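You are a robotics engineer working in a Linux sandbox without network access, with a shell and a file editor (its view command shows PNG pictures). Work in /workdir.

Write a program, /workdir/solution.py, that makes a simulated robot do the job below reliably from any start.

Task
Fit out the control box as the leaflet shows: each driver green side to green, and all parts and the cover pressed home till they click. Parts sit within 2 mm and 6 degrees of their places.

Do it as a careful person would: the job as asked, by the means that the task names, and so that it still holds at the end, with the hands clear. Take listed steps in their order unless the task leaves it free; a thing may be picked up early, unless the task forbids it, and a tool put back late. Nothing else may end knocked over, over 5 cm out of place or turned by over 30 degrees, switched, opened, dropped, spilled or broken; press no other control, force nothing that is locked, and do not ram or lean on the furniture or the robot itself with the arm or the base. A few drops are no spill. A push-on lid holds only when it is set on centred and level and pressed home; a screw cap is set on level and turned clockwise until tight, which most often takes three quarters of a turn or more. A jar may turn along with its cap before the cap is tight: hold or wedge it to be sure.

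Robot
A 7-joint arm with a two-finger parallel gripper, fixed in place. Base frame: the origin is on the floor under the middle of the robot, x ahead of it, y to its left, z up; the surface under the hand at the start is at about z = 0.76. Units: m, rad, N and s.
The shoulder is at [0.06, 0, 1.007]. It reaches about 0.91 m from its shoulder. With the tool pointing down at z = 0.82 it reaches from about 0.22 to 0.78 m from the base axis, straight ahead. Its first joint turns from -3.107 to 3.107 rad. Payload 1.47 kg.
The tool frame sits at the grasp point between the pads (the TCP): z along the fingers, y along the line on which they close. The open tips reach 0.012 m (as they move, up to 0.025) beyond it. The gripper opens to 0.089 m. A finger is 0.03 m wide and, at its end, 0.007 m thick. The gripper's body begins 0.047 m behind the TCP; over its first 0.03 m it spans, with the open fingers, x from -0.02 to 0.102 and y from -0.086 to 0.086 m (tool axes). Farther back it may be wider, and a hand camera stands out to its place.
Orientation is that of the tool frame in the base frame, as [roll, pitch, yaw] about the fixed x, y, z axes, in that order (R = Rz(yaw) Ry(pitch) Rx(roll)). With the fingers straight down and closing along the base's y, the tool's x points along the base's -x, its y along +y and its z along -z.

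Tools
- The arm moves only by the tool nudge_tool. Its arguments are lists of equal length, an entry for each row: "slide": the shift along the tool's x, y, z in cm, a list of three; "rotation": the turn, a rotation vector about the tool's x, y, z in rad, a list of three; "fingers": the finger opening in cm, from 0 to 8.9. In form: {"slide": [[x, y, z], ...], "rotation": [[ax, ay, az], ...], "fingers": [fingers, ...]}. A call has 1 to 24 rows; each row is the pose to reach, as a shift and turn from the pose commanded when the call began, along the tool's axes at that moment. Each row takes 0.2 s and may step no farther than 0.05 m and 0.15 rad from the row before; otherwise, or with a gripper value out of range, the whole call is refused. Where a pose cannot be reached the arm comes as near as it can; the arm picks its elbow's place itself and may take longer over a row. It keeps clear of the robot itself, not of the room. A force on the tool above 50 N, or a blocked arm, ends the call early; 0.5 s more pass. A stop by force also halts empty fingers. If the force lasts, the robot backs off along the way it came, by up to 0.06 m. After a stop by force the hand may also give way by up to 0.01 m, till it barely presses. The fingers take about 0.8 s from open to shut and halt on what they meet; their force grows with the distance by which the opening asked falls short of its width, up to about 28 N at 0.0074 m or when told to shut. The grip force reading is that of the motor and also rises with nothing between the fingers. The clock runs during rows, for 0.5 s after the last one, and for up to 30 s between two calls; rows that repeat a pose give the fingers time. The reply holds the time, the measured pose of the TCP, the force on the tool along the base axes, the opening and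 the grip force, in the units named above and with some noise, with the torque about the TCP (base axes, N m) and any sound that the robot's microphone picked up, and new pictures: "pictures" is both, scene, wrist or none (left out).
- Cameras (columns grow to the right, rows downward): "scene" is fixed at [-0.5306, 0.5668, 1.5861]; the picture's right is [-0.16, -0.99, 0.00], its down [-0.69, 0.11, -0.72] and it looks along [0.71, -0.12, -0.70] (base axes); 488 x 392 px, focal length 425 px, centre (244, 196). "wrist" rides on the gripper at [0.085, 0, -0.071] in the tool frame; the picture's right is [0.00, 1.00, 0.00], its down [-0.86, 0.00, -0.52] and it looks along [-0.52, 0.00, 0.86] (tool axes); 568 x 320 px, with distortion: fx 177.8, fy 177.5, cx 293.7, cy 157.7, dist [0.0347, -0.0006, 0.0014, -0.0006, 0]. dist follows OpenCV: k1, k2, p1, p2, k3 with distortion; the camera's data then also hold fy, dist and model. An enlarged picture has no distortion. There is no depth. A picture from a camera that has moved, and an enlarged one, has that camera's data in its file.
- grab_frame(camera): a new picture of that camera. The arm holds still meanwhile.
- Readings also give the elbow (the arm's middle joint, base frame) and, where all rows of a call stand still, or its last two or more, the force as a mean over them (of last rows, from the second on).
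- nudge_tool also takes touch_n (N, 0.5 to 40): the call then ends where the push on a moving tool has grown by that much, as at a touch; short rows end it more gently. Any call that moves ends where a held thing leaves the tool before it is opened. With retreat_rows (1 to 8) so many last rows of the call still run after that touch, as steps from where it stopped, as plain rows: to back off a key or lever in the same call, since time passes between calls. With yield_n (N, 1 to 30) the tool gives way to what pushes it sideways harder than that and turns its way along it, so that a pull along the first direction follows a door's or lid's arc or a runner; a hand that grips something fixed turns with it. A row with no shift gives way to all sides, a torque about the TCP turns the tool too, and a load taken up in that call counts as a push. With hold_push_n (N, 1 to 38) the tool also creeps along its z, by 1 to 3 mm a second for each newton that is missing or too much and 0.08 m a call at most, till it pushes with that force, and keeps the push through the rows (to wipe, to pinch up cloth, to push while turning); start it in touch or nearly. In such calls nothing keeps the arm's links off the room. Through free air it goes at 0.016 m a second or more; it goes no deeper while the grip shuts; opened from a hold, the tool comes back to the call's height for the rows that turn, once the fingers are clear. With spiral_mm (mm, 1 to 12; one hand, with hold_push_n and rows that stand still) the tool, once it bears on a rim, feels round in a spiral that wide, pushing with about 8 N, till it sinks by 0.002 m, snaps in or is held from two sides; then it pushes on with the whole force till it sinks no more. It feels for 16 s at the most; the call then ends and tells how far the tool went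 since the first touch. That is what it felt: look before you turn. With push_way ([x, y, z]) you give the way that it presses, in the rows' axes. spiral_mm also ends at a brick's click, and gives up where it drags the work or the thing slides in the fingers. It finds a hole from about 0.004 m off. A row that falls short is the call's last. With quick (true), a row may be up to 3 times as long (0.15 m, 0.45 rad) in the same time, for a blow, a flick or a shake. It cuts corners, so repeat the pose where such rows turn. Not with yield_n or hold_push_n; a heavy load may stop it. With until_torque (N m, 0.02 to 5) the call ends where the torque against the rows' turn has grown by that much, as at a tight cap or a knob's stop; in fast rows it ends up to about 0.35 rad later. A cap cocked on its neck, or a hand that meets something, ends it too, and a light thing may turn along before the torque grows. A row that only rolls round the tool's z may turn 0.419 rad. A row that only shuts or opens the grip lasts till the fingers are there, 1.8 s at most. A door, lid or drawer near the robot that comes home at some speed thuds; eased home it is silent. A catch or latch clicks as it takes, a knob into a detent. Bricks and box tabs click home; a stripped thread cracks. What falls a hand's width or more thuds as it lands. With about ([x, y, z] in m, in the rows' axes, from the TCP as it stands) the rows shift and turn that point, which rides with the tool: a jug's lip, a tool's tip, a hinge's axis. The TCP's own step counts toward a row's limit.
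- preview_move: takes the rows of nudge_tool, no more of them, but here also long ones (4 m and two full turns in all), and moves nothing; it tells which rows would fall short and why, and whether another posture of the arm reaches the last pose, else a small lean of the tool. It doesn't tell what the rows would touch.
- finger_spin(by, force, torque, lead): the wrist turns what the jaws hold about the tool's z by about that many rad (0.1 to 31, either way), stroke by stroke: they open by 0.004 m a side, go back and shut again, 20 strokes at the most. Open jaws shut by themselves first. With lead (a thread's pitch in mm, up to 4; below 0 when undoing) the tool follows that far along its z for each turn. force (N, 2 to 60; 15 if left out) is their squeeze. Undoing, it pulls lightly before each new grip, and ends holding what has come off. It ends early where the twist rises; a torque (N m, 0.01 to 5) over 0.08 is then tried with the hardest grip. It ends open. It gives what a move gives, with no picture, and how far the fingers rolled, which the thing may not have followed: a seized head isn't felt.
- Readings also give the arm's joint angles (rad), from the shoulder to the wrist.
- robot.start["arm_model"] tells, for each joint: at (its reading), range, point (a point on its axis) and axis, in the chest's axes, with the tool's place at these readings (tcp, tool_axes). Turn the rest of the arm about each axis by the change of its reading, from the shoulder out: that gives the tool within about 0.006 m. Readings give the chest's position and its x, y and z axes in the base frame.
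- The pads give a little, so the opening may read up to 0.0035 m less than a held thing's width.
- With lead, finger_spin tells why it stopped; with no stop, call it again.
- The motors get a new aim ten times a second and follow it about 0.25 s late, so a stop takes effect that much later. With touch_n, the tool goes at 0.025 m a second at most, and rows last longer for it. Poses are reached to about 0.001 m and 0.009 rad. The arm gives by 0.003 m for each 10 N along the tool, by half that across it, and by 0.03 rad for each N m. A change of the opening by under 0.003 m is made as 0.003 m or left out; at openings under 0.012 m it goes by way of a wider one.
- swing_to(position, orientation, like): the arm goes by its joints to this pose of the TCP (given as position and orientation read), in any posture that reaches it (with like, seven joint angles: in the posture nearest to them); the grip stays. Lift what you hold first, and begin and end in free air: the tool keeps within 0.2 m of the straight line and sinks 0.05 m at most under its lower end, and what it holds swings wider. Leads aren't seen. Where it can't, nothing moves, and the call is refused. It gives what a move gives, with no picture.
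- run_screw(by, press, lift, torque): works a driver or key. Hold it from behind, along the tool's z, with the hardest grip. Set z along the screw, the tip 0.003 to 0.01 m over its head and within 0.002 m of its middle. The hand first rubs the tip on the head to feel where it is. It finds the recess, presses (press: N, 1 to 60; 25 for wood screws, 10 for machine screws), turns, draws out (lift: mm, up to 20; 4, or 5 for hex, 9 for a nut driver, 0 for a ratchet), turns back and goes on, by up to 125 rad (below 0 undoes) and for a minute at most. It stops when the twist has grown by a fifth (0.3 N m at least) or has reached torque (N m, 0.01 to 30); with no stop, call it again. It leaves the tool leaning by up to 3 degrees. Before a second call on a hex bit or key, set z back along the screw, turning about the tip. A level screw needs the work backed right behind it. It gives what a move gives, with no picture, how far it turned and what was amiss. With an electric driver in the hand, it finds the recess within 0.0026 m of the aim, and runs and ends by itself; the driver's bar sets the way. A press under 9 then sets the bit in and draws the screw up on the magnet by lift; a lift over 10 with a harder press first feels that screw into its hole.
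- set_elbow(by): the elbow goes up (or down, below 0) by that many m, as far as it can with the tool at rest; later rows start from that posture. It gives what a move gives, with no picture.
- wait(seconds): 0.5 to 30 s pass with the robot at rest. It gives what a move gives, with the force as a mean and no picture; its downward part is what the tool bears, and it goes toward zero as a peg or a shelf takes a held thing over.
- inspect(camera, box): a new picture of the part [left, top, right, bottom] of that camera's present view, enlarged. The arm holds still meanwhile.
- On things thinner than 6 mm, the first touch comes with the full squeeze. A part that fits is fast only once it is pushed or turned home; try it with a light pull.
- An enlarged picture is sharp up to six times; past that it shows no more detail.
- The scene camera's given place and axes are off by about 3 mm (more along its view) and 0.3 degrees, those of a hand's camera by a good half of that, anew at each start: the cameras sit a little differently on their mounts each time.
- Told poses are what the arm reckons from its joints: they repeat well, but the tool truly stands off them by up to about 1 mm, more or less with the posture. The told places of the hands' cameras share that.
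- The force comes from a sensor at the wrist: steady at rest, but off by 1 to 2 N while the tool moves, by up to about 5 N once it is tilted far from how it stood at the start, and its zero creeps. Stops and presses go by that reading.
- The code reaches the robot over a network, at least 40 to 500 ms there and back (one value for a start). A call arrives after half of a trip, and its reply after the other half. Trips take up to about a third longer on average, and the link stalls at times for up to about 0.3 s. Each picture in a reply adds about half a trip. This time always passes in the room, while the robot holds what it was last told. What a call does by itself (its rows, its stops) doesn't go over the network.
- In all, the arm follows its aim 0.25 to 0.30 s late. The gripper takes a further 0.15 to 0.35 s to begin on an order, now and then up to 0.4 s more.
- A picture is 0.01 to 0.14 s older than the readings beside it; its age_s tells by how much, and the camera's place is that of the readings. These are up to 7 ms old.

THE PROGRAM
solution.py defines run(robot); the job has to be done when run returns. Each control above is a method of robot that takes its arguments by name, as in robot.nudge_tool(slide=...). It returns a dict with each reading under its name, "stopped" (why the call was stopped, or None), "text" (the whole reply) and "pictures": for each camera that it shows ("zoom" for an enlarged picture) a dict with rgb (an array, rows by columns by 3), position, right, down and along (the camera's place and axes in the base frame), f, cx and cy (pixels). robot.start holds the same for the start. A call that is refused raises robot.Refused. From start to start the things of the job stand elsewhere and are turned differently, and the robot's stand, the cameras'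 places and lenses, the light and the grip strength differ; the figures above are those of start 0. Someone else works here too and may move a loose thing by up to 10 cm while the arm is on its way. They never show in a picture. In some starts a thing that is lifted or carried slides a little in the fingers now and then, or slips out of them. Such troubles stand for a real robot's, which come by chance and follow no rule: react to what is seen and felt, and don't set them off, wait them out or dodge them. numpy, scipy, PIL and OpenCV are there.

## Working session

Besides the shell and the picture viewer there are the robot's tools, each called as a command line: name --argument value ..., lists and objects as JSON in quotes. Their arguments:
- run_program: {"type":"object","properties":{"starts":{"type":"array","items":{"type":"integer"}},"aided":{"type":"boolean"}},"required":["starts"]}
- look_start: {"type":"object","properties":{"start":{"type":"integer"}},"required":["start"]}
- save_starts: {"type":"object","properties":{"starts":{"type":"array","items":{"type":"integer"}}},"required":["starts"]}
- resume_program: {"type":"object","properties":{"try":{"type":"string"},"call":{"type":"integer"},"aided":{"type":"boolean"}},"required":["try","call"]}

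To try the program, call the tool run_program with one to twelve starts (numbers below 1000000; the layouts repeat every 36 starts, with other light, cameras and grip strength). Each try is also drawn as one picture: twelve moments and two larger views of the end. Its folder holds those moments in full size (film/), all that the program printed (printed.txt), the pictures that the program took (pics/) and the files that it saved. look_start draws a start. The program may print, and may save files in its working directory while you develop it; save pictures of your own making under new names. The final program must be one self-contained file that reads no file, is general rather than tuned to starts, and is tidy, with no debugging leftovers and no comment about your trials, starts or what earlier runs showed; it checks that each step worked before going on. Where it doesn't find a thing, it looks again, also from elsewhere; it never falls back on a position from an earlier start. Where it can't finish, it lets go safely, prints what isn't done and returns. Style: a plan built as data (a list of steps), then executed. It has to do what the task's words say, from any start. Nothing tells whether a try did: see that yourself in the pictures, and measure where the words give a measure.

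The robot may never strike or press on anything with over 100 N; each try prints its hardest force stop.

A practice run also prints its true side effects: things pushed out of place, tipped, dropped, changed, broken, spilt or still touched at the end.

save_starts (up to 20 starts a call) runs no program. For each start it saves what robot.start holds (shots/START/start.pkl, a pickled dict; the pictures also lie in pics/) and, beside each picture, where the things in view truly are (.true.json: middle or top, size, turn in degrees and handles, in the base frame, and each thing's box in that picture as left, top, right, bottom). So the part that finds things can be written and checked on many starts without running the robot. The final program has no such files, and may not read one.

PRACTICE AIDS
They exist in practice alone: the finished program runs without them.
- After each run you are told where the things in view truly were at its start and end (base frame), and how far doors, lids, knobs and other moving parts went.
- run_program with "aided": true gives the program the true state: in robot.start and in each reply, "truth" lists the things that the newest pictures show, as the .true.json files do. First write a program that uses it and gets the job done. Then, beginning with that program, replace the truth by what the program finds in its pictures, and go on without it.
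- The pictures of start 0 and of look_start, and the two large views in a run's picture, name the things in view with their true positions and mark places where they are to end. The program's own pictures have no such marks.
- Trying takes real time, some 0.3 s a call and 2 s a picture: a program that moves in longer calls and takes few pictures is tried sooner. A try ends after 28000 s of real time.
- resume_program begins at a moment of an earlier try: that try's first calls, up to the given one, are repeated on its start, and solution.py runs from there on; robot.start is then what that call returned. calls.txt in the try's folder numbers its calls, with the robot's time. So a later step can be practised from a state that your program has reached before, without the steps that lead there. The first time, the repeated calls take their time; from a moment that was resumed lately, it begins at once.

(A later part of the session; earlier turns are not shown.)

run_program --starts '[49,52,53,55,44,50]' --aided true

```text
start 49: the program ran to its end; ended at 1311 s after 719 calls; force stops 0; side effects: none; picture: runs/041_start49/film.png
truly, at the start (base frame, m): control box middle [0.607, -0.06, 0.774], turned -90.0 degrees; motor driver middle [0.767, -0.045, 0.767], turned 63.0 degrees; motor driver middle [0.52, 0.033, 0.767], turned 40.0 degrees; motor driver middle [0.519, 0.112, 0.767], turned 17.0 degrees; extruder driver middle [0.493, 0.218, 0.767], turned 78.0 degrees; ten-amp fuse middle [0.703, 0.144, 0.762], turned 38.0 degrees; twenty-amp fuse middle [0.586, -0.194, 0.762], turned 175.0 degrees; bed relay middle [0.494, -0.04, 0.768], turned 123.0 degrees; fan cover middle [0.558, -0.325, 0.789], turned -21.0 degrees; control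 box leaflet middle [0.583, 0.492, 0.893], turned -84.0 degrees; antistatic holder middle [0.592, 0.14, 0.766], turned -90.0 degrees; solder reel middle [0.762, 0.24, 0.796], turned -90.0 degrees; driver board middle [0.755, 0.14, 0.764], turned -82.0 degrees
truly, at the end (base frame, m): control box middle [0.607, -0.06, 0.774], turned -90.0 degrees; motor driver middle [0.632, -0.075, 0.792], turned -90.0 degrees; motor driver middle [0.632, -0.015, 0.792], turned -90.0 degrees; motor driver middle [0.632, -0.045, 0.792], turned -90.0 degrees; extruder driver middle [0.632, -0.105, 0.792], turned -90.0 degrees; ten-amp fuse middle [0.586, -0.015, 0.79], turned -90.0 degrees; bed relay middle [0.586, -0.076, 0.797], turned 90.0 degrees; fan cover middle [0.607, -0.06, 0.806], turned 90.0 degrees; flux brush middle [0.715, -0.06, 0.769], turned -90.0 degrees; test cradle clamp middle [0.803, -0.092, 0.847], turned to 105.0 degrees (shut 0.0, open 105.0); lithium cell middle [0.748, 0.019, 0.769], turned -85.0 degrees; antistatic holder middle [0.592, 0.14, 0.766], turned -90.0 degrees; lithium cell middle [0.811, 0.009, 0.769], turned -85.0 degrees; test cradle middle [0.807, -0.16, 0.776], turned -91.0 degrees; driver board middle [0.755, 0.14, 0.764], turned -82.0 degrees; black test lead middle [0.862, -0.099, 0.775]
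truly, parts that move: test cradle clamp turns from 0 (shut) to 105 (open) degrees: 105 at the start, 103.5 to 105 on the way, 105 at the end; reflow hot plate power switch turns from -12 (shut) to 12 (open) degrees: -12 at the start, -12 to -12 on the way, -12 at the end; bench power supply volts dial turns from 0 (shut) to 270 (open) degrees: 0 at the start, 0 to 0 on the way, 0 at the end; bench power supply power switch turns from -12 (shut) to 12 (open) degrees: -12 at the start, -12 to -12 on the way, -12 at the end

start 52: the program ran to its end; ended at 1408 s after 684 calls; force stops 1, the hardest at 50 N; side effects: none; picture: runs/041_start52/film.png
truly, at the start (base frame, m): control box middle [0.556, 0.08, 0.774], turned -76.0 degrees; motor driver middle [0.587, 0.199, 0.771], turned -43.0 degrees; motor driver middle [0.44, -0.026, 0.767], turned -105.0 degrees; motor driver middle [0.638, 0.304, 0.767], turned 15.0 degrees; extruder driver middle [0.53, 0.369, 0.772], turned 115.0 degrees; ten-amp fuse middle [0.593, 0.235, 0.767], turned 0.0 degrees; twenty-amp fuse middle [0.46, 0.171, 0.762], turned -83.0 degrees; bed relay middle [0.447, 0.244, 0.768], turned -153.0 degrees; fan cover middle [0.557, -0.215, 0.789], turned 96.0 degrees; flux brush middle [0.665, 0.09, 0.769], turned -90.0 degrees; antistatic holder middle [0.542, 0.29, 0.766], turned -90.0 degrees
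truly, at the end (base frame, m): control box middle [0.556, 0.08, 0.774], turned -76.0 degrees; motor driver middle [0.569, 0.13, 0.792], turned -76.0 degrees; motor driver middle [0.584, 0.072, 0.792], turned -76.0 degrees; motor driver middle [0.577, 0.101, 0.792], turned -76.0 degrees; extruder driver middle [0.591, 0.043, 0.792], turned -76.0 degrees; ten-amp fuse middle [0.525, 0.119, 0.79], turned -76.0 degrees; bed relay middle [0.54, 0.06, 0.797], turned 104.0 degrees; fan cover middle [0.556, 0.08, 0.806], turned 104.0 degrees; flux brush middle [0.665, 0.09, 0.769], turned -90.0 degrees; test cradle clamp middle [0.75, 0.057, 0.847], turned to 105.0 degrees (shut 0.0, open 105.0); lithium cell middle [0.698, 0.169, 0.769], turned -85.0 degrees; antistatic holder middle [0.542, 0.29, 0.766], turned -90.0 degrees; test cradle middle [0.755, -0.01, 0.776], turned -90.0 degrees; lithium cell middle [0.761, 0.159, 0.769], turned -85.0 degrees; black test lead middle [0.812, 0.051, 0.775]; driver board middle [0.705, 0.29, 0.764], turned -82.0 degrees
truly, parts that move: test cradle clamp turns from 0 (shut) to 105 (open) degrees: 105 at the start, 105 to 105 on the way, 105 at the end; soldering station power switch turns from -12 (shut) to 12 (open) degrees: -12 at the start, -12 to -12 on the way, -12 at the end; heat gun trigger slides from 0 (shut) to 8 (open) mm: -0 at the start, -0 to -0 on the way, -0 at the end; soldering station heat dial turns from 0 (shut) to 180 (open) degrees: 0 at the start, 0 to 0 on the way, 0 at the end

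start 53: the program ran to its end; ended at 1480 s after 815 calls; force stops 0; side effects: none; picture: runs/041_start53/film.png
truly, at the start (base frame, m): control box middle [0.581, -0.133, 0.774], turned -95.0 degrees; motor driver middle [0.542, 0.028, 0.767], turned 158.0 degrees; motor driver middle [0.673, -0.008, 0.767], turned -37.0 degrees; motor driver middle [0.695, -0.063, 0.767], turned -68.0 degrees; extruder driver middle [0.609, 0.003, 0.767], turned 163.0 degrees; ten-amp fuse middle [0.536, 0.086, 0.762], turned 79.0 degrees; twenty-amp fuse middle [0.726, 0.14, 0.762], turned 151.0 degrees; bed relay middle [0.727, -0.001, 0.768], turned -177.0 degrees; fan cover middle [0.622, -0.373, 0.789], turned 27.0 degrees; antistatic holder middle [0.642, 0.14, 0.766], turned -90.0 degrees
truly, at the end (base frame, m): control box middle [0.581, -0.133, 0.774], turned -95.0 degrees; motor driver middle [0.605, -0.15, 0.792], turned -95.0 degrees; motor driver middle [0.61, -0.09, 0.792], turned -95.0 degrees; motor driver middle [0.608, -0.12, 0.792], turned -95.0 degrees; extruder driver middle [0.603, -0.18, 0.792], turned -95.0 degrees; ten-amp fuse middle [0.564, -0.086, 0.79], turned -94.0 degrees; bed relay middle [0.559, -0.147, 0.797], turned 85.0 degrees; fan cover middle [0.581, -0.133, 0.806], turned 85.0 degrees; flux brush middle [0.765, -0.06, 0.769], turned -90.0 degrees; test cradle clamp middle [0.85, -0.093, 0.847], turned to 105.0 degrees (shut 0.0, open 105.0); lithium cell middle [0.798, 0.019, 0.769], turned -85.0 degrees; sensor board middle [0.785, -0.31, 0.764], turned -85.0 degrees; test cradle middle [0.855, -0.16, 0.776], turned -90.0 degrees; antistatic holder middle [0.642, 0.14, 0.766], turned -90.0 degrees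; lithium cell middle [0.861, 0.009, 0.769], turned -85.0 degrees; black test lead middle [0.912, -0.099, 0.775]
truly, parts that move: test cradle clamp turns from 0 (shut) to 105 (open) degrees: 105 at the start, 105 to 105 on the way, 105 at the end; bench power supply power switch turns from -12 (shut) to 12 (open) degrees: -12 at the start, -12 to -12 on the way, -12 at the end; soldering station power switch turns from -12 (shut) to 12 (open) degrees: -12 at the start, -12 to -12 on the way, -12 at the end; soldering station heat dial turns from 0 (shut) to 180 (open) degrees: 0 at the start, 0 to 0 on the way, 0 at the end; heat gun trigger slides from 0 (shut) to 8 (open) mm: -0 at the start, -0 to -0 on the way, -0 at the end; bench power supply volts dial turns from 0 (shut) to 270 (open) degrees: 0 at the start, 0 to 0 on the way, 0 at the end

start 55: the program ran to its end; ended at 1508 s after 768 calls; force stops 0; side effects: none; picture: runs/041_start55/film.png
truly, at the start (base frame, m): control box middle [0.723, -0.121, 0.774], turned -91.0 degrees; motor driver middle [0.778, -0.014, 0.767], turned -97.0 degrees; motor driver middle [0.589, -0.029, 0.767], turned -77.0 degrees; motor driver middle [0.795, 0.163, 0.767], turned 71.0 degrees; extruder driver middle [0.648, 0.001, 0.772], turned 135.0 degrees; ten-amp fuse middle [0.6, -0.069, 0.762], turned -9.0 degrees; twenty-amp fuse middle [0.775, 0.048, 0.762], turned -64.0 degrees; bed relay middle [0.601, 0.184, 0.768], turned 91.0 degrees; fan cover middle [0.705, -0.293, 0.789], turned -105.0 degrees
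truly, at the end (base frame, m): control box middle [0.709, -0.118, 0.774], turned -91.0 degrees; motor driver middle [0.735, -0.073, 0.792], turned -91.0 degrees; motor driver middle [0.734, -0.103, 0.792], turned -91.0 degrees; motor driver middle [0.734, -0.133, 0.792], turned -91.0 degrees; extruder driver middle [0.734, -0.163, 0.792], turned -91.0 degrees; ten-amp fuse middle [0.689, -0.072, 0.79], turned -91.0 degrees; bed relay middle [0.688, -0.133, 0.797], turned 89.0 degrees; fan cover middle [0.709, -0.118, 0.806], turned -91.0 degrees; flux brush middle [0.815, -0.11, 0.769], turned -90.0 degrees; lithium cell middle [0.848, -0.031, 0.769], turned -85.0 degrees; antistatic holder middle [0.674, 0.089, 0.766], turned -86.0 degrees; lithium cell middle [0.911, -0.041, 0.769], turned -85.0 degrees; driver board middle [0.855, 0.09, 0.764], turned -82.0 degrees; sensor board middle [0.835, -0.36, 0.764], turned -85.0 degrees; red test lead middle [0.961, -0.271, 0.775]; plywood tag middle [0.945, 0.08, 0.762], turned -96.0 degrees
truly, parts that move: test cradle clamp turns from 0 (shut) to 105 (open) degrees: 105 at the start, 105 to 105 on the way, 105 at the end; soldering station heat dial turns from 0 (shut) to 180 (open) degrees: 0 at the start, 0 to 0 on the way, 0 at the end

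start 44: the program ran to its end; ended at 1205 s after 691 calls; force stops 0; side effects: none; picture: runs/041_start44/film.png
truly, at the start (base frame, m): control box middle [0.649, -0.056, 0.774], turned -172.0 degrees; motor driver middle [0.744, -0.152, 0.767], turned -148.0 degrees; motor driver middle [0.766, -0.065, 0.767], turned -105.0 degrees; motor driver middle [0.59, 0.113, 0.767], turned -168.0 degrees; extruder driver middle [0.765, -0.011, 0.767], turned -26.0 degrees; ten-amp fuse middle [0.604, -0.186, 0.762], turned -2.0 degrees; twenty-amp fuse middle [0.606, 0.051, 0.762], turned 41.0 degrees; bed relay middle [0.689, 0.088, 0.773], turned -152.0 degrees; fan cover middle [0.662, -0.301, 0.789], turned -80.0 degrees
truly, at the end (base frame, m): control box middle [0.65, -0.056, 0.774], turned -172.0 degrees; motor driver middle [0.668, -0.079, 0.792], turned -172.0 degrees; motor driver middle [0.698, -0.075, 0.792], turned -172.0 degrees; motor driver middle [0.638, -0.083, 0.792], turned -172.0 degrees; extruder driver middle [0.608, -0.087, 0.792], turned -172.0 degrees; ten-amp fuse middle [0.691, -0.029, 0.79], turned 8.0 degrees; twenty-amp fuse middle [0.663, -0.033, 0.79], turned -172.0 degrees; bed relay middle [0.631, -0.038, 0.797], turned 8.0 degrees; fan cover middle [0.65, -0.056, 0.806], turned 8.0 degrees; flux brush middle [0.815, -0.06, 0.769], turned -90.0 degrees; lithium cell middle [0.848, 0.019, 0.769], turned -85.0 degrees; antistatic holder middle [0.709, 0.165, 0.766], turned -91.0 degrees; lithium cell middle [0.911, 0.009, 0.769], turned -85.0 degrees; test cradle middle [0.905, -0.16, 0.776], turned -90.0 degrees; driver board middle [0.855, 0.14, 0.764], turned -82.0 degrees; sensor board middle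 [0.835, -0.31, 0.764], turned -85.0 degrees
truly, parts that move: test cradle clamp turns from 0 (shut) to 105 (open) degrees: 105 at the start, 105 to 105 on the way, 105 at the end; soldering station heat dial turns from 0 (shut) to 180 (open) degrees: 0 at the start, 0 to 0 on the way, 0 at the end

start 50: the program ran to its end; ended at 1228 s after 695 calls; force stops 1, the hardest at 50 N; side effects: none; picture: runs/041_start50/film.png
truly, at the start (base frame, m): control box middle [0.67, 0.004, 0.774], turned -90.0 degrees; motor driver middle [0.526, 0.038, 0.767], turned 149.0 degrees; motor driver middle [0.736, 0.173, 0.767], turned 131.0 degrees; motor driver middle [0.534, 0.13, 0.767], turned -138.0 degrees; extruder driver middle [0.619, -0.126, 0.767], turned -105.0 degrees; ten-amp fuse middle [0.576, -0.018, 0.762], turned 31.0 degrees; twenty-amp fuse middle [0.551, 0.247, 0.762], turned -136.0 degrees; bed relay middle [0.535, 0.201, 0.768], turned -171.0 degrees; fan cover middle [0.625, -0.244, 0.789], turned -106.0 degrees; antistatic holder middle [0.642, 0.19, 0.766], turned -90.0 degrees
truly, at the end (base frame, m): control box middle [0.67, 0.004, 0.774], turned -90.0 degrees; motor driver middle [0.695, -0.011, 0.792], turned -90.0 degrees; motor driver middle [0.695, 0.049, 0.792], turned -90.0 degrees; motor driver middle [0.695, 0.019, 0.792], turned -90.0 degrees; extruder driver middle [0.695, -0.041, 0.792], turned -90.0 degrees; ten-amp fuse middle [0.649, 0.049, 0.79], turned -90.0 degrees; bed relay middle [0.649, -0.012, 0.797], turned 91.0 degrees; fan cover middle [0.67, 0.004, 0.806], turned -90.0 degrees; flux brush middle [0.765, -0.01, 0.769], turned -90.0 degrees; test cradle clamp middle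 [0.85, -0.043, 0.847], turned to 105.0 degrees (shut 0.0, open 105.0); lithium cell middle [0.798, 0.069, 0.769], turned -85.0 degrees; antistatic holder middle [0.642, 0.19, 0.766], turned -90.0 degrees; lithium cell middle [0.861, 0.059, 0.769], turned -85.0 degrees; test cradle middle [0.855, -0.11, 0.776], turned -90.0 degrees; driver board middle [0.805, 0.19, 0.764], turned -82.0 degrees; black test lead middle [0.912, -0.049, 0.775]
truly, parts that move: test cradle clamp turns from 0 (shut) to 105 (open) degrees: 105 at the start, 105 to 105 on the way, 105 at the end; heat gun trigger slides from 0 (shut) to 8 (open) mm: -0 at the start, -0 to -0 on the way, -0 at the end
```

```bash
cd /workdir && bash dev/brief.sh 041 | grep -v "^[A-Za-z0-9 ]*\[t=" | cut -c1-190; grep -h "sits" runs/041_*/log.txt | awk '{print $2,$4,$6,$7,$8,$9,$10}' | tr '\n' ';'
```

```text
#### 041_start44
    stage [606. 140. 760.] head -0.75 edge [544.   0. 760.] cover [ 662. -304.  760.] box [649. -57. 760.] mount [ 0.2  0.2 -1.3]
    early touch 9.7 [0.1 0.2 0.6]
    press (False, np.float64(0.5)) z0 803.5 0.1@3 0.2@6 0.3@8 0.4@10 0.4@14 0.5@17 0.5@20 0.5@22 0.5@26 0.5@28 0.5@31 0.5@34 0.6@37 side 2
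    press (False, np.float64(0.3)) z0 803.4 0.1@3 0.1@7 0.2@9 0.2@12 0.4@14 0.5@18 0.5@20 0.5@22 0.5@26 0.4@29 0.4@32 0.4@35 side 2
    press (False, np.float64(1.4)) z0 804.4 0.1@3 0.1@7 0.4@9 1.0@11 1.3@14 1.4@18 1.4@20 1.4@24 1.5@26 1.5@28 1.5@32 1.5@35 side 2
    >>   the fingers don't hold it as they should [t=570 call 320]
    examine [765. -12. 767.] 0.00   pic 21
    press (False, np.float64(0.4)) z0 803.1 -0.0@2 0.1@7 0.1@11 0.2@14 0.2@17 0.2@20 0.3@23 0.3@27 0.3@30 0.4@33 0.4@36 side 4
    press (False, np.float64(0.8)) z0 799.0 0.0@3 0.2@6 0.2@9 0.3@12 0.4@14 0.4@18 0.5@20 0.5@23 0.7@26 0.7@29 0.7@31 0.7@34 0.8@38 side 2
    press (False, np.float64(0.5)) z0 799.0 0.1@3 0.2@7 0.2@9 0.3@13 0.4@15 0.4@18 0.5@21 0.5@23 0.5@26 0.6@29 0.6@33 0.6@34 side 2
    press (False, np.float64(0.2)) z0 811.5 0.0@3 0.0@7 0.1@9 0.1@13 0.1@15 0.1@19 0.1@22 0.1@26 0.1@28 0.2@31 0.2@34 side 2
    held 0.19 d [ 0.1 -0.   0.1] [-0.   0.1  0.2]  pic 49
    early touch 7.3 [-0.2 -0.3 -0.9]
    >> END cpu 87 rss 408 [(-1, -1), (-1, -1), (-1, -1)] [t=1205 call 691]
#### 041_start49
    stage [ 526. -460.  760.] head 0.30 edge [440.   0. 760.] cover [ 557. -329.  760.] box [607. -60. 760.] mount [-1.7 -0.9  1.7]
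    early touch 14.5 [ 0.2 -0.2  0.7]
    >>   the fingers came down on something [t=58 call 35]
    press (False, np.float64(1.3)) z0 803.9 -0.1@3 0.2@7 0.3@11 0.9@12 1.0@15 1.0@20 1.1@22 1.1@26 1.1@28 1.2@33 1.2@35 side 3
    press (False, np.float64(1.0)) z0 803.7 0.1@3 0.3@7 0.5@10 0.9@13 0.9@17 0.9@20 1.0@23 1.0@26 1.0@29 1.1@33 1.1@35 side 2
    >>   something is in the way [t=439 call 234]
    stage [ 530. -460.  760.] head 0.30 edge [444.   0. 760.] cover [ 559. -326.  760.] box [607. -60. 760.] mount [-1.8 -1.1  1.7]
    press (False, np.float64(1.6)) z0 804.5 0.1@3 0.2@6 0.4@9 0.6@11 1.4@15 1.5@16 1.5@21 1.6@23 1.6@27 1.6@29 1.7@34 1.7@36 side 2
    press (False, np.float64(1.7)) z0 804.5 0.1@3 0.6@6 0.8@9 1.4@11 1.5@14 1.6@18 1.6@21 1.7@24 1.7@27 1.7@29 1.8@33 1.8@35 side 2
    press (False, np.float64(0.5)) z0 799.0 0.2@5 0.3@8 0.4@11 0.4@15 0.5@18 0.5@21 0.6@25 0.6@28 0.7@33 0.7@36 side 2
    press (False, np.float64(0.7)) z0 799.0 0.1@4 0.2@8 0.3@12 0.4@16 0.4@19 0.5@23 0.5@25 0.5@28 0.8@33 0.8@36 side 3
    press (False, np.float64(0.7)) z0 812.3 0.1@3 0.4@7 0.5@10 0.6@13 0.6@17 0.7@20 0.7@24 0.7@27 0.7@31 0.7@34 0.8@37 side 2
    early touch 7.9 [ 0.2 -0.3  0.7]
    >> END cpu 102 rss 413 [(-1, -1), (-1, -1), (-1, -1)] [t=1311 call 719]
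#### 041_start50
    stage [ 578. -440.  760.] head 0.30 edge [492.   0. 760.] cover [ 625. -247.  760.] box [670.   3. 760.] mount [-0.1  0.8 -0.1]
    press (False, np.float64(0.7)) z0 804.0 0.1@4 0.2@7 0.3@9 0.5@13 0.5@16 0.6@18 0.7@22 0.7@24 0.7@27 0.7@29 0.8@33 0.8@36 side 3
    >>   the fingers don't hold it as they should [t=235 call 131]
    STOP stopped in row 3: the force on the tool passed its limit at 50 N (the  ['heard: snap'] tip [695.  19. 788.] F [ 1.    0.01 21.33] w 20.400000000000002
    press (False, np.float64(0.9)) z0 804.0 0.1@3 0.2@7 0.2@9 0.6@13 0.8@15 0.8@18 0.8@22 0.9@24 0.9@27 0.9@30 0.9@32 1.0@36 side 2
    press (False, np.float64(0.7)) z0 803.8 0.0@3 0.1@7 0.2@9 0.3@13 0.4@15 0.5@17 0.5@21 0.6@23 0.6@26 0.6@29 0.7@32 0.7@34 side 2
    examine [766. -52. 768.] 0.00 [766. -48. 771.] tilt 88 head -96 err 163.0,-14 pic 22
    press (False, np.float64(0.5)) z0 803.6 0.1@3 0.2@7 0.2@10 0.3@13 0.4@15 0.5@18 0.5@20 0.5@22 0.5@26 0.5@28 0.5@31 0.6@35 side 3
    press (False, np.float64(0.6)) z0 799.3 0.1@4 0.2@7 0.2@10 0.3@14 0.3@16 0.4@21 0.4@23 0.5@26 0.5@29 0.5@31 0.7@35 side 3
    press (False, np.float64(0.5)) z0 799.1 0.1@3 0.2@7 0.2@10 0.3@14 0.4@16 0.4@20 0.4@23 0.5@25 0.5@28 0.5@32 0.6@35 side 2
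    held 0.60 d [ 2.  -0.2 -2.5] [-0.   2.8 -0. ] tilt 2.8/0 err [-0. -3. -2.] pic 44
    press (False, np.float64(0.5)) z0 812.2 0.1@3 0.3@6 0.3@10 0.5@11 0.5@15 0.5@18 0.5@22 0.5@24 0.6@27 0.6@30 0.6@34 side 3
    early touch 10.1 [ 0.1 -0.4 -1.3]
    >> END cpu 95 rss 411 [(-1, -1), (-1, -1), (-1, -1)] [t=1228 call 695]
#### 041_start52
    stage [ 482. -420.  760.] head 0.30 edge [396.   0. 760.] cover [ 561. -217.  760.] box [556.  80. 760.] mount [-0.   1.2  1.1]
    press (False, np.float64(0.7)) z0 803.2 -0.0@3 0.3@7 0.3@11 0.4@15 0.5@17 0.5@20 0.5@24 0.5@26 0.6@31 0.6@33 0.7@38 side 3
    press (False, np.float64(1.1)) z0 803.9 0.0@3 0.3@7 0.5@10 0.7@13 0.9@15 1.0@20 1.0@22 1.0@26 1.1@29 1.1@33 1.1@36 side 2
    press (False, np.float64(0.5)) z0 803.4 0.1@3 0.3@7 0.3@10 0.4@14 0.5@17 0.5@20 0.5@24 0.5@27 0.6@31 0.6@34 0.6@38 side 3
    STOP stopped in row 2: the force on the tool passed its limit at 50 N (the  ['heard: snap'] tip [591.  43. 788.] F [0.3 0.7 0. ] w 20.400000000000002
    press (False, np.float64(1.2)) z0 804.1 0.2@3 0.4@6 0.5@10 0.5@12 1.0@16 1.2@20 1.3@22 1.3@26 1.4@29 1.4@31 1.4@36 side 3
    SHOVE [590. 237. 767.] -> [620. 237. 767.] z [-0.   -0.38 -0.92]
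    press (False, np.float64(0.5)) z0 798.8 0.1@3 0.2@8 0.4@11 0.4@15 0.5@18 0.5@21 0.5@27 0.5@29 0.6@33 0.6@36 side 3
    press (False, np.float64(0.5)) z0 798.9 0.1@4 0.3@8 0.3@11 0.4@16 0.5@18 0.5@21 0.5@25 0.5@28 0.6@34 0.6@35 side 2
    held 0.34 d [ 1.5 -0.  -2.2] [-0.   5.4  0. ] tilt 5.5/1 err [ 0. -2. -3.] pic 43
    press (False, np.float64(0.6)) z0 812.1 0.1@3 0.4@8 0.4@11 0.6@15 0.6@18 0.6@21 0.7@26 0.7@28 0.7@33 0.7@36 side 2
    held 0.18 d [ 0.   0.1 -0.2] [-0.3  0.3  0. ]  pic 48
    early touch 7.9 [-0.6  0.6 -0.6]
    >> END cpu 91 rss 414 [(-1, -1), (-1, -1), (-1, -1)] [t=1407 call 684]
#### 041_start53
    stage [ 542. -260.  760.] head 0.60 edge [492.   0. 760.] cover [ 622. -373.  760.] box [ 581. -133.  760.] mount [0.1 2.3 0.9]
    STOP stopped in row 10: the held thing left the tool; the commanded pose is [] tip [ 617. -208.  813.] F [-0.1 -0.3 -0.2] w 0.0
    >>   stopped in row 10: the held thing left the tool [t=151 call 76]
    press (False, np.float64(0.9)) z0 803.5 0.1@4 0.2@7 0.1@10 0.5@14 0.6@18 0.8@20 0.8@24 0.9@27 0.9@30 0.9@33 1.0@37 side 2
    press (False, np.float64(0.7)) z0 803.2 0.1@4 0.2@8 0.3@11 0.3@15 0.4@18 0.4@22 0.5@25 0.5@29 0.8@32 0.8@35 side 3
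    press (False, np.float64(0.6)) z0 803.4 0.1@3 0.4@7 0.4@10 0.5@14 0.5@16 0.5@19 0.5@23 0.6@25 0.6@29 0.6@31 0.7@35 side 3
    examine [790. 198. 768.] 0.00 [808. 211. 768.] tilt 102 head 130 err 288.6,0 pic 24
    examine [720. -22. 768.] 0.00   pic 24
    examine [879. 103. 768.] 0.07 [807. 130. 771.] tilt 120 head 113 err 236.4,18 pic 25
    examine [879. 137. 768.] 0.00 [807. 222. 768.] tilt 102 head -94 err 291.2,0 pic 26
    examine [766. -14. 768.] 0.01 [764. -18. 774.] tilt 95 head 90 err 156.0,-7 pic 27
    examine [798. -24. 768.] 0.00   pic 27
    examine [720. -22. 768.] 0.00   pic 27
    examine [ 762. -102.  768.] 0.04 [ 763. -100.  770.] tilt 115 head -89 err 188.5,13 pic 28
    press (False, np.float64(0.8)) z0 803.4 0.1@3 0.2@8 0.4@10 0.5@14 0.7@17 0.7@19 0.7@23 0.8@25 0.8@29 0.8@32 0.9@36 side 2
    press (False, np.float64(0.7)) z0 798.7 0.1@4 0.3@9 0.4@12 0.5@16 0.5@19 0.7@22 0.7@26 0.7@29 0.8@34 0.8@38 side 3
    >>   the fingers don't hold it as they should [t=1150 call 624]
    examine [725. 140. 762.] 0.00   pic 42
    press (False, np.float64(0.6)) z0 798.6 0.1@4 0.2@9 0.3@12 0.4@17 0.5@20 0.5@24 0.7@27 0.7@32 0.7@35 side 3
    press (False, np.float64(0.2)) z0 811.5 0.0@3 0.0@8 -0.0@11 0.1@15 0.1@17 0.1@22 0.1@24 0.2@28 0.2@31 0.2@34 0.2@38 side 3
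    early touch 7.5 [-0.1  0.2  0.1]
    >> END cpu 123 rss 546 [(-1, -1), (-1, -1), (-1, -1)] [t=1480 call 815]
#### 041_start55
    stage [ 614. -420.  760.] head 0.45 edge [540.   0. 760.] cover [ 703. -297.  760.] box [ 723. -121.  760.] mount [-2.2 -0.1 -1.5]
    MOVED control box [ 723. -121.  774.] -> [ 709. -118.  774.] call 33
    press (False, np.float64(3.8)) z0 792.6 0.8@3 1.4@5 1.9@8 2.1@9 3.2@10 3.5@13 4.1@15 4.6@17 4.6@21 4.6@23 4.6@27 4.6@29 4.6@31 4.6@34 4.6@36 4.6@40 4.6@41 side 3
    examine [ 624. -421.  772.] 0.35 [ 624. -420.  765.] tilt 0 head 93 err 0.2,0 pic 10
    press (False, np.float64(1.5)) z0 804.6 0.1@3 0.4@6 1.1@7 1.4@10 1.4@13 1.4@16 1.5@18 1.5@20 1.5@24 1.5@26 1.6@29 1.6@31 1.6@34 1.6@36 side 2
    examine [604. 182. 768.] 0.00   pic 14
    examine [595. 183. 768.] 0.15 [608. 187. 769.] tilt 87 head -87 err 188.0,-15 pic 15
    >>   out of reach [t=550 call 277]
    early touch 12.2 [-0.4  0.3  0.8]
    put_aside
    press (False, np.float64(0.6)) z0 803.7 0.1@3 0.2@6 0.2@9 0.3@12 0.4@14 0.5@17 0.5@19 0.5@20 0.5@25 0.7@26 0.7@29 0.7@31 0.7@35 side 3
    examine [645.   5. 773.] 0.34 [652.  -3. 773.] tilt 102 head 135 err 0.5,0 pic 24
    press (False, np.float64(0.9)) z0 803.7 -0.0@3 0.2@6 0.3@8 0.4@12 0.5@13 0.5@15 0.8@18 0.8@21 0.8@24 0.9@26 0.9@29 0.9@31 0.9@34 side 2
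    press (False, np.float64(0.7)) z0 799.2 0.1@3 0.2@7 0.3@9 0.4@13 0.5@15 0.5@18 0.7@21 0.7@24 0.7@28 0.7@29 0.8@33 0.8@36 side 3
    press (False, np.float64(0.9)) z0 799.3 -0.0@3 0.1@7 0.2@9 0.3@13 0.4@15 0.4@18 0.4@20 0.5@23 0.5@27 0.5@28 0.9@33 0.9@35 side 3
    examine [ 832. -342.  768.] 0.07 [ 838. -361.  768.] tilt 90 head 95 err 585.1,-0 pic 43
    held 0.35 d [ 1.2  0.  -2.3] [ 0.2  4.5 -0.1] tilt 4.8/1 err [-0. -3. -2.] pic 46
    press (False, np.float64(0.4)) z0 812.3 0.1@3 0.3@6 0.4@9 0.3@12 0.4@14 0.4@17 0.4@21 0.4@23 0.4@26 0.4@28 0.4@32 0.4@34 0.5@38 side 4
    early touch 7.7 [-0.3  0.1  0.2]
    >> END cpu 102 rss 414 [(-1, -1), (-1, -1), (-1, -1)] [t=1508 call 768]
True 0.83 0.19 [ 1. 1. -0.];True 0.91 0.29 [ 0. 0. -1.];True 0.91 0.30 [-0. 0. -1.] pic;True 0.89 0.33 [-0. 1. -1.] pic;True 0.96 0.47 [ 0. 1. -0.];True 0.89 0.27 [ 0. 1. -1.];True 0.97 0.62 [ 0. 0. -0.];True 0.87 0.32 [ 0. -0. -1.];True 0.87 0.38 [ 0. -0. -1.];True 0.87 0.28 [ 0. -1. -1.];True 0.89 0.28 [ 1. -1. -1.];True 0.92 0.28 [ 0. -0. -0.];True 0.93 0.32 [ 0. -0. -0.];True 0.95 0.54 [ 0. -0. 1.];True 0.87 0.38 [-0. -0. -1.] pic;True 0.85 0.36 [-0. -0. -1.] pic;True 0.87 0.29 [ 0. 0. -1.];True 0.86 0.35 [-0. 1. -1.] pic;True 0.91 0.29 [-0. 0. -0.] pic;True 0.89 0.30 [-0. 0. -0.] pic;True 0.96 0.66 [-1. 1. 1.] pic;True 0.82 0.24 [-1. 1. -0.] pic;True 0.86 0.33 [ 1. 1. -1.];True 0.91 0.29 [ 0. 0. -1.];True 0.91 0.35 [ 0. 0. -1.];True 0.90 0.29 [ 0. -0. 0.];True 0.90 0.25 [-0. 0. 0.] pic;True 0.96 0.61 [-0. 0. 1.] pic;True 0.88 0.37 [ 0. 0. -0.];True 0.89 0.41 [ 1. -0. 0.];True 0.88 0.33 [ 0. -0. -1.];True 0.90 0.36 [ 0. -0. -1.];True 0.91 0.32 [-0. 0. -0.] pic;True 0.89 0.37 [ 0. 0. -0.];True 0.96 0.64 [ 0. -0. 0.];True 0.86 0.35 [ 0. 1. -1.];True 0.87 0.32 [-0. 1. -1.] pic;True 0.85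 0.23 [ 0. 0. -1.];True 0.88 0.31 [ 1. -0. -1.];True 0.89 0.26 [-1. 1. -0.] pic;True 0.88 0.27 [-1. 1. -0.] pic;True 0.95 0.50 [-0. 1. 0.] pic;
```

```bash
cd /workdir && sed -n 1,75p runs/041_start55/log.txt | cut -c1-200
```

```text
>> look the bench over [t=0 call 0]
   survey
stage [ 614. -420.  760.] head 0.45 edge [540.   0. 760.] cover [ 703. -297.  760.] box [ 723. -121.  760.] mount [-2.2 -0.1 -1.5]
>> bring the box within reach [t=39 call 24]
   grasp 0.5 tip [ 749. -107.  781.] z [-0.  0. -1.] cam -1.6 open 32/25 cov 1.00 strain 0.9 risk 0.0 0.0
   gripped w 24.9 held [15.4 25.1 46.5]
     MOVED control box [ 723. -121.  774.] -> [ 709. -118.  774.] call 33
  located [ 709. -118.  760.] tilt 0 head -91 ([0.709, -0.118, 0.774], -91.0) sup 0.52 pic 0
   survey
>> fit the X driver [t=76 call 45]
== ck 31117_45
  examine [776. -16. 768.] 0.40 [779.  -8. 768.] tilt 102 head -98 err 0.6,0 pic 1
   grasp 2.1 tip [780.  -3. 763.] z [ 0.02  0.15 -0.99] cam 1.4 open 30/20 cov 0.83 strain 2.4 risk 0.0 0.0
   gripped w 20.3 held [-4.9 -0.  19.2]
   weight 0.37
  examine [ 609. -423.  767.] 0.60 [ 614. -421.  768.] tilt 102 head -154 err 0.4,0 pic 2
   gripped w 20.3 held [-6.6  0.  26.2]
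  examine [ 624. -421.  772.] 0.36 [ 625. -420.  765.] tilt 0 head 95 err 0.7,0 pic 3
   grasp -2.8 tip [ 625. -420.  766.] z [-0. -0. -1.] cam 1.7 open 30/20 cov 0.74 strain 1.6 risk 0.0 0.0
   gripped w 20.3 held [ 0.3 -0.  25.4]
   weight 0.33
   held 0.42 d [ 0.3  0.1 -0.3] [ 0.1 -0.2  0.3] tilt 0.2/0 err [-0. -1. -1.] pic 4
   box True 0.48 d [ 0.3 -0.1  0.2] [-0.   0.  -0.1]
   box True 0.42 d [ 0.  -0.1 -0.4] [-0.  0. -0.]
   held 0.31 d [-0.1 -0.  -0.2] [-0.  -0.5  0. ] tilt 0.6/0 err [ 0. -0. -0.] pic 5
   held 0.27 d [ 0.3 -0.  -0.1] [-0.1 -2.1  0.1] tilt 2.0/1 err [ 0. -0. -0.] pic 6
   rim d [ 1.  -0.   0.6]
   press (False, np.float64(3.8)) z0 792.6 0.8@3 1.4@5 1.9@8 2.1@9 3.2@10 3.5@13 4.1@15 4.6@17 4.6@21 4.6@23 4.6@27 4.6@29 4.6@31 4.6@34 4.6@36 4.6@40 4.6@41 side 3
   press (True, np.float64(3.3)) z0 806.3 0.0@3 0.1@6 0.1@8 0.5@11 3.0@11 3.1@14 3.1@16 3.2@19 3.2@21 3.2@24 3.2@27 3.3@29 3.3@32 3.3@34 side 3
   sits True share 0.86 sup 0.35 [ 0.  1. -1.] pic 7
>> fit the Y driver [t=290 call 153]
== ck 31117_153
  examine [588. -32. 768.] 0.40 [588. -24. 768.] tilt 102 head -76 err 0.9,0 pic 8
   grasp 0.9 tip [589. -26. 761.] z [ 0.  0. -1.] cam -1.3 open 30/20 cov 0.86 strain 0.1 risk 0.0 0.0
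   gripped w 20.3 held [-2.1  0.  18.8]
   weight 0.24
  examine [ 609. -423.  767.] 0.59 [ 614. -421.  768.] tilt 102 head -155 err 0.4,0 pic 9
   gripped w 20.3 held [-6.6  0.  26.9]
  examine [ 624. -421.  772.] 0.35 [ 624. -420.  765.] tilt 0 head 93 err 0.2,0 pic 10
   grasp -0.8 tip [ 624. -420.  766.] z [-0.  0. -1.] cam 1.6 open 30/20 cov 0.74 strain 1.6 risk 0.0 0.0
   gripped w 20.3 held [-0.5  0.  25.7]
   weight 0.21
   held 0.44 d [ 0.2  0.1 -0.3] [ 0.1 -1.1  0.1] tilt 1.2/0 err [-0. -1. -0.] pic 11
   box True 0.40 d [ 0.1 -0.   0.4] [-0.   0.   0.1]
   box True 0.38 d [-0.  0.  0.] [-0.  0.  0.]
   held 0.23 d [-0.1  0.  -0.4] [-0.  -1.6  0. ] tilt 1.4/1 err [ 0. -0. -1.] pic 12
   held 0.27 d [ 0.1 -0.  -0.1] [ 0.1 -0.5 -0.1] tilt 0.5/3 err [ 0. -0. -1.] pic 13
   rim d [1.  0.  0.7]
   press (True, np.float64(4.8)) z0 793.4 0.5@4 1.0@6 1.1@9 1.8@10 1.8@13 5.3@12 side 2
   press (False, np.float64(1.5)) z0 804.6 0.1@3 0.4@6 1.1@7 1.4@10 1.4@13 1.4@16 1.5@18 1.5@20 1.5@24 1.5@26 1.6@29 1.6@31 1.6@34 1.6@36 side 2
   sits True share 0.87 sup 0.32 [-0.  1. -1.] pic 14
>> fit the Z driver [t=495 call 250]
== ck 31117_250
  examine [604. 182. 768.] 0.00   pic 14
  examine [595. 183. 768.] 0.15 [608. 187. 769.] tilt 87 head -87 err 188.0,-15 pic 15
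  examine [796. 162. 768.] 0.46 [794. 157. 768.] tilt 102 head 70 err 0.9,0 pic 16
   grasp 4.2 tip [797. 167. 770.] z [ 0.19  0.53 -0.83] cam 1.2 open 30/20 cov 0.72 strain 0.3 risk 0.0 0.0
   gripped w 20.3 held [-9.9  0.  20.6]
   weight 0.06
>>   out of reach [t=550 call 277]
     carried up to 204 cpu 0.5
     early touch 12.2 [-0.4  0.3  0.8]
   put_aside
== ck 31117_286
  examine [ 590. -389.  768.] 0.46 [ 590. -396.  768.] tilt 102 head 72 err 0.6,0 pic 17
   grasp 0.8 tip [ 590. -393.  761.] z [ 0.  0. -1.] cam -1.9 open 30/20 cov 0.87 strain 0.1 risk 0.0 0.0
   gripped w 20.3 held [ 3.1  0.  18.2]
   weight 0.12
  examine [ 609. -422.  767.] 0.58 [ 614. -420.  768.] tilt 102 head -155 err 0.5,0 pic 18
   gripped w 20.3 held [-6.7  0.  26.1]
  examine [ 624. -421.  772.] 0.39 [ 624. -419.  765.] tilt 0 head 93 err 0.5,0 pic 19
   grasp -0.8 tip [ 624. -419.  766.] z [-0.  0. -1.] cam -1.5 open 30/20 cov 0.74 strain 1.2 risk 0.0 0.0
   gripped w 20.3 held [-0.1 -0.  26.2]
   weight 0.16
   held 0.44 d [-0.2 -0.2 -0.3] [-0.4  1.2  0.3] tilt 1.4/0 err [ 0. -1. -1.] pic 20
```

```bash
cd /workdir && sed -n 1,22p runs/041_start49/log.txt | cut -c1-200; echo ...; grep -n -B12 -A10 "something is in the way" runs/041_start49/log.txt | cut -c1-200
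```

```text
>> look the bench over [t=0 call 0]
   survey
stage [ 526. -460.  760.] head 0.30 edge [440.   0. 760.] cover [ 557. -329.  760.] box [607. -60. 760.] mount [-1.7 -0.9  1.7]
>> bring the box within reach [t=35 call 24]
>> fit the X driver [t=35 call 24]
== ck 89095_24
  examine [522.  32. 768.] 0.51 [515.  30. 768.] tilt 102 head 40 err 0.5,0 pic 0
   grasp 0.7 tip [517.  31. 761.] z [ 0.  0. -1.] cam 0.7 open 30/20 cov 0.89 strain 0.0 risk 0.0 0.0
     early touch 14.5 [ 0.2 -0.2  0.7]
>>   the fingers came down on something [t=58 call 35]
== ck 89095_37
  examine [520.  33. 767.] 0.47 [505.  59. 768.] tilt 102 head 36 err 0.3,0 pic 1
   grasp 2.4 tip [506.  60. 761.] z [ 0.  0. -1.] cam 0.6 open 30/20 cov 0.92 strain 0.0 risk 1.9 0.0
   gripped w 20.5 held [-2.3 -0.  17.8]
   weight 0.27
  examine [ 521. -462.  767.] 0.57 [ 526. -460.  768.] tilt 102 head -163 err 1.1,0 pic 2
   gripped w 20.5 held [-6.4 -0.  26.3]
  examine [ 536. -460.  772.] 0.53 [ 536. -460.  765.] tilt 0 head 40 err 0.6,0 pic 3
   grasp -2.8 tip [ 536. -460.  766.] z [ 0. -0. -1.] cam 0.7 open 30/20 cov 0.74 strain 0.2 risk 0.0 0.0
   gripped w 20.5 held [-0.3 -0.  25.6]
   weight -0.45
   held 0.43 d [-0.3 -0.2 -0.1] [ 0.2 -0.2  0. ] tilt 0.6/0 err [0. 0. 0.] pic 4
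...
44-   box True 0.44 d [-0.1 -0.1 -0.2] [-0.  0.  0.]
45-   box True 0.43 d [-0.   0.1 -0.3] [-0.   0.   0.1]
46-   held 0.28 d [-0.2  0.  -0.3] [-0.1 -0.2 -0.1] tilt 0.2/1 err [-1.  1. -1.] pic 12
47-   held 0.30 d [-0.   0.1 -0.4] [ 0.  -0.2 -0.2] tilt 0.2/1 err [-0.  1. -1.] pic 13
48-   rim d [0.8 0.1 0.6]
49-   press (True, np.float64(4.9)) z0 792.8 0.4@4 0.8@7 1.8@9 1.8@12 5.3@11 side 2
50-   press (False, np.float64(1.0)) z0 803.7 0.1@3 0.3@7 0.5@10 0.9@13 0.9@17 0.9@20 1.0@23 1.0@26 1.0@29 1.1@33 1.1@35 side 2
51-   sits True share 0.87 sup 0.38 [ 0. -0. -1.] pic 14
52->> fit the Z driver [t=411 call 224]
53-== ck 89095_224
54-  examine [768. -44. 768.] 0.50 [764. -50. 768.] tilt 102 head 63 err 0.6,0 pic 15
55-   grasp 9.8 tip [769. -55. 770.] z [ 0.12 -0.55 -0.83] cam 1.8 open 40/30 cov 0.37 strain 0.2 risk 0.0 0.0
56:>>   something is in the way [t=439 call 234]
57-   survey
58-stage [ 530. -460.  760.] head 0.30 edge [444.   0. 760.] cover [ 559. -326.  760.] box [607. -60. 760.] mount [-1.8 -1.1  1.7]
59-== ck 89095_259
60-  examine [767. -45. 767.] 0.54 [765. -49. 768.] tilt 102 head 62 err 0.8,0 pic 16
61-   grasp 10.6 tip [769. -55. 770.] z [ 0.12 -0.55 -0.83] cam 1.8 open 40/30 cov 0.37 strain 0.2 risk 0.0 0.8
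62-   gripped w 27.1 held [ 6.1 -1.5 22.9]
63-   weight 0.59
64-  examine [ 525. -462.  767.] 0.46 [ 533. -461.  768.] tilt 102 head -161 err 0.6,0 pic 17
65-   gripped w 20.5 held [-6.1 -0.  26.1]
66-  examine [ 540. -460.  772.] 0.50 [ 541. -460.  765.] tilt 0 head 42 err 0.7,0 pic 18
```

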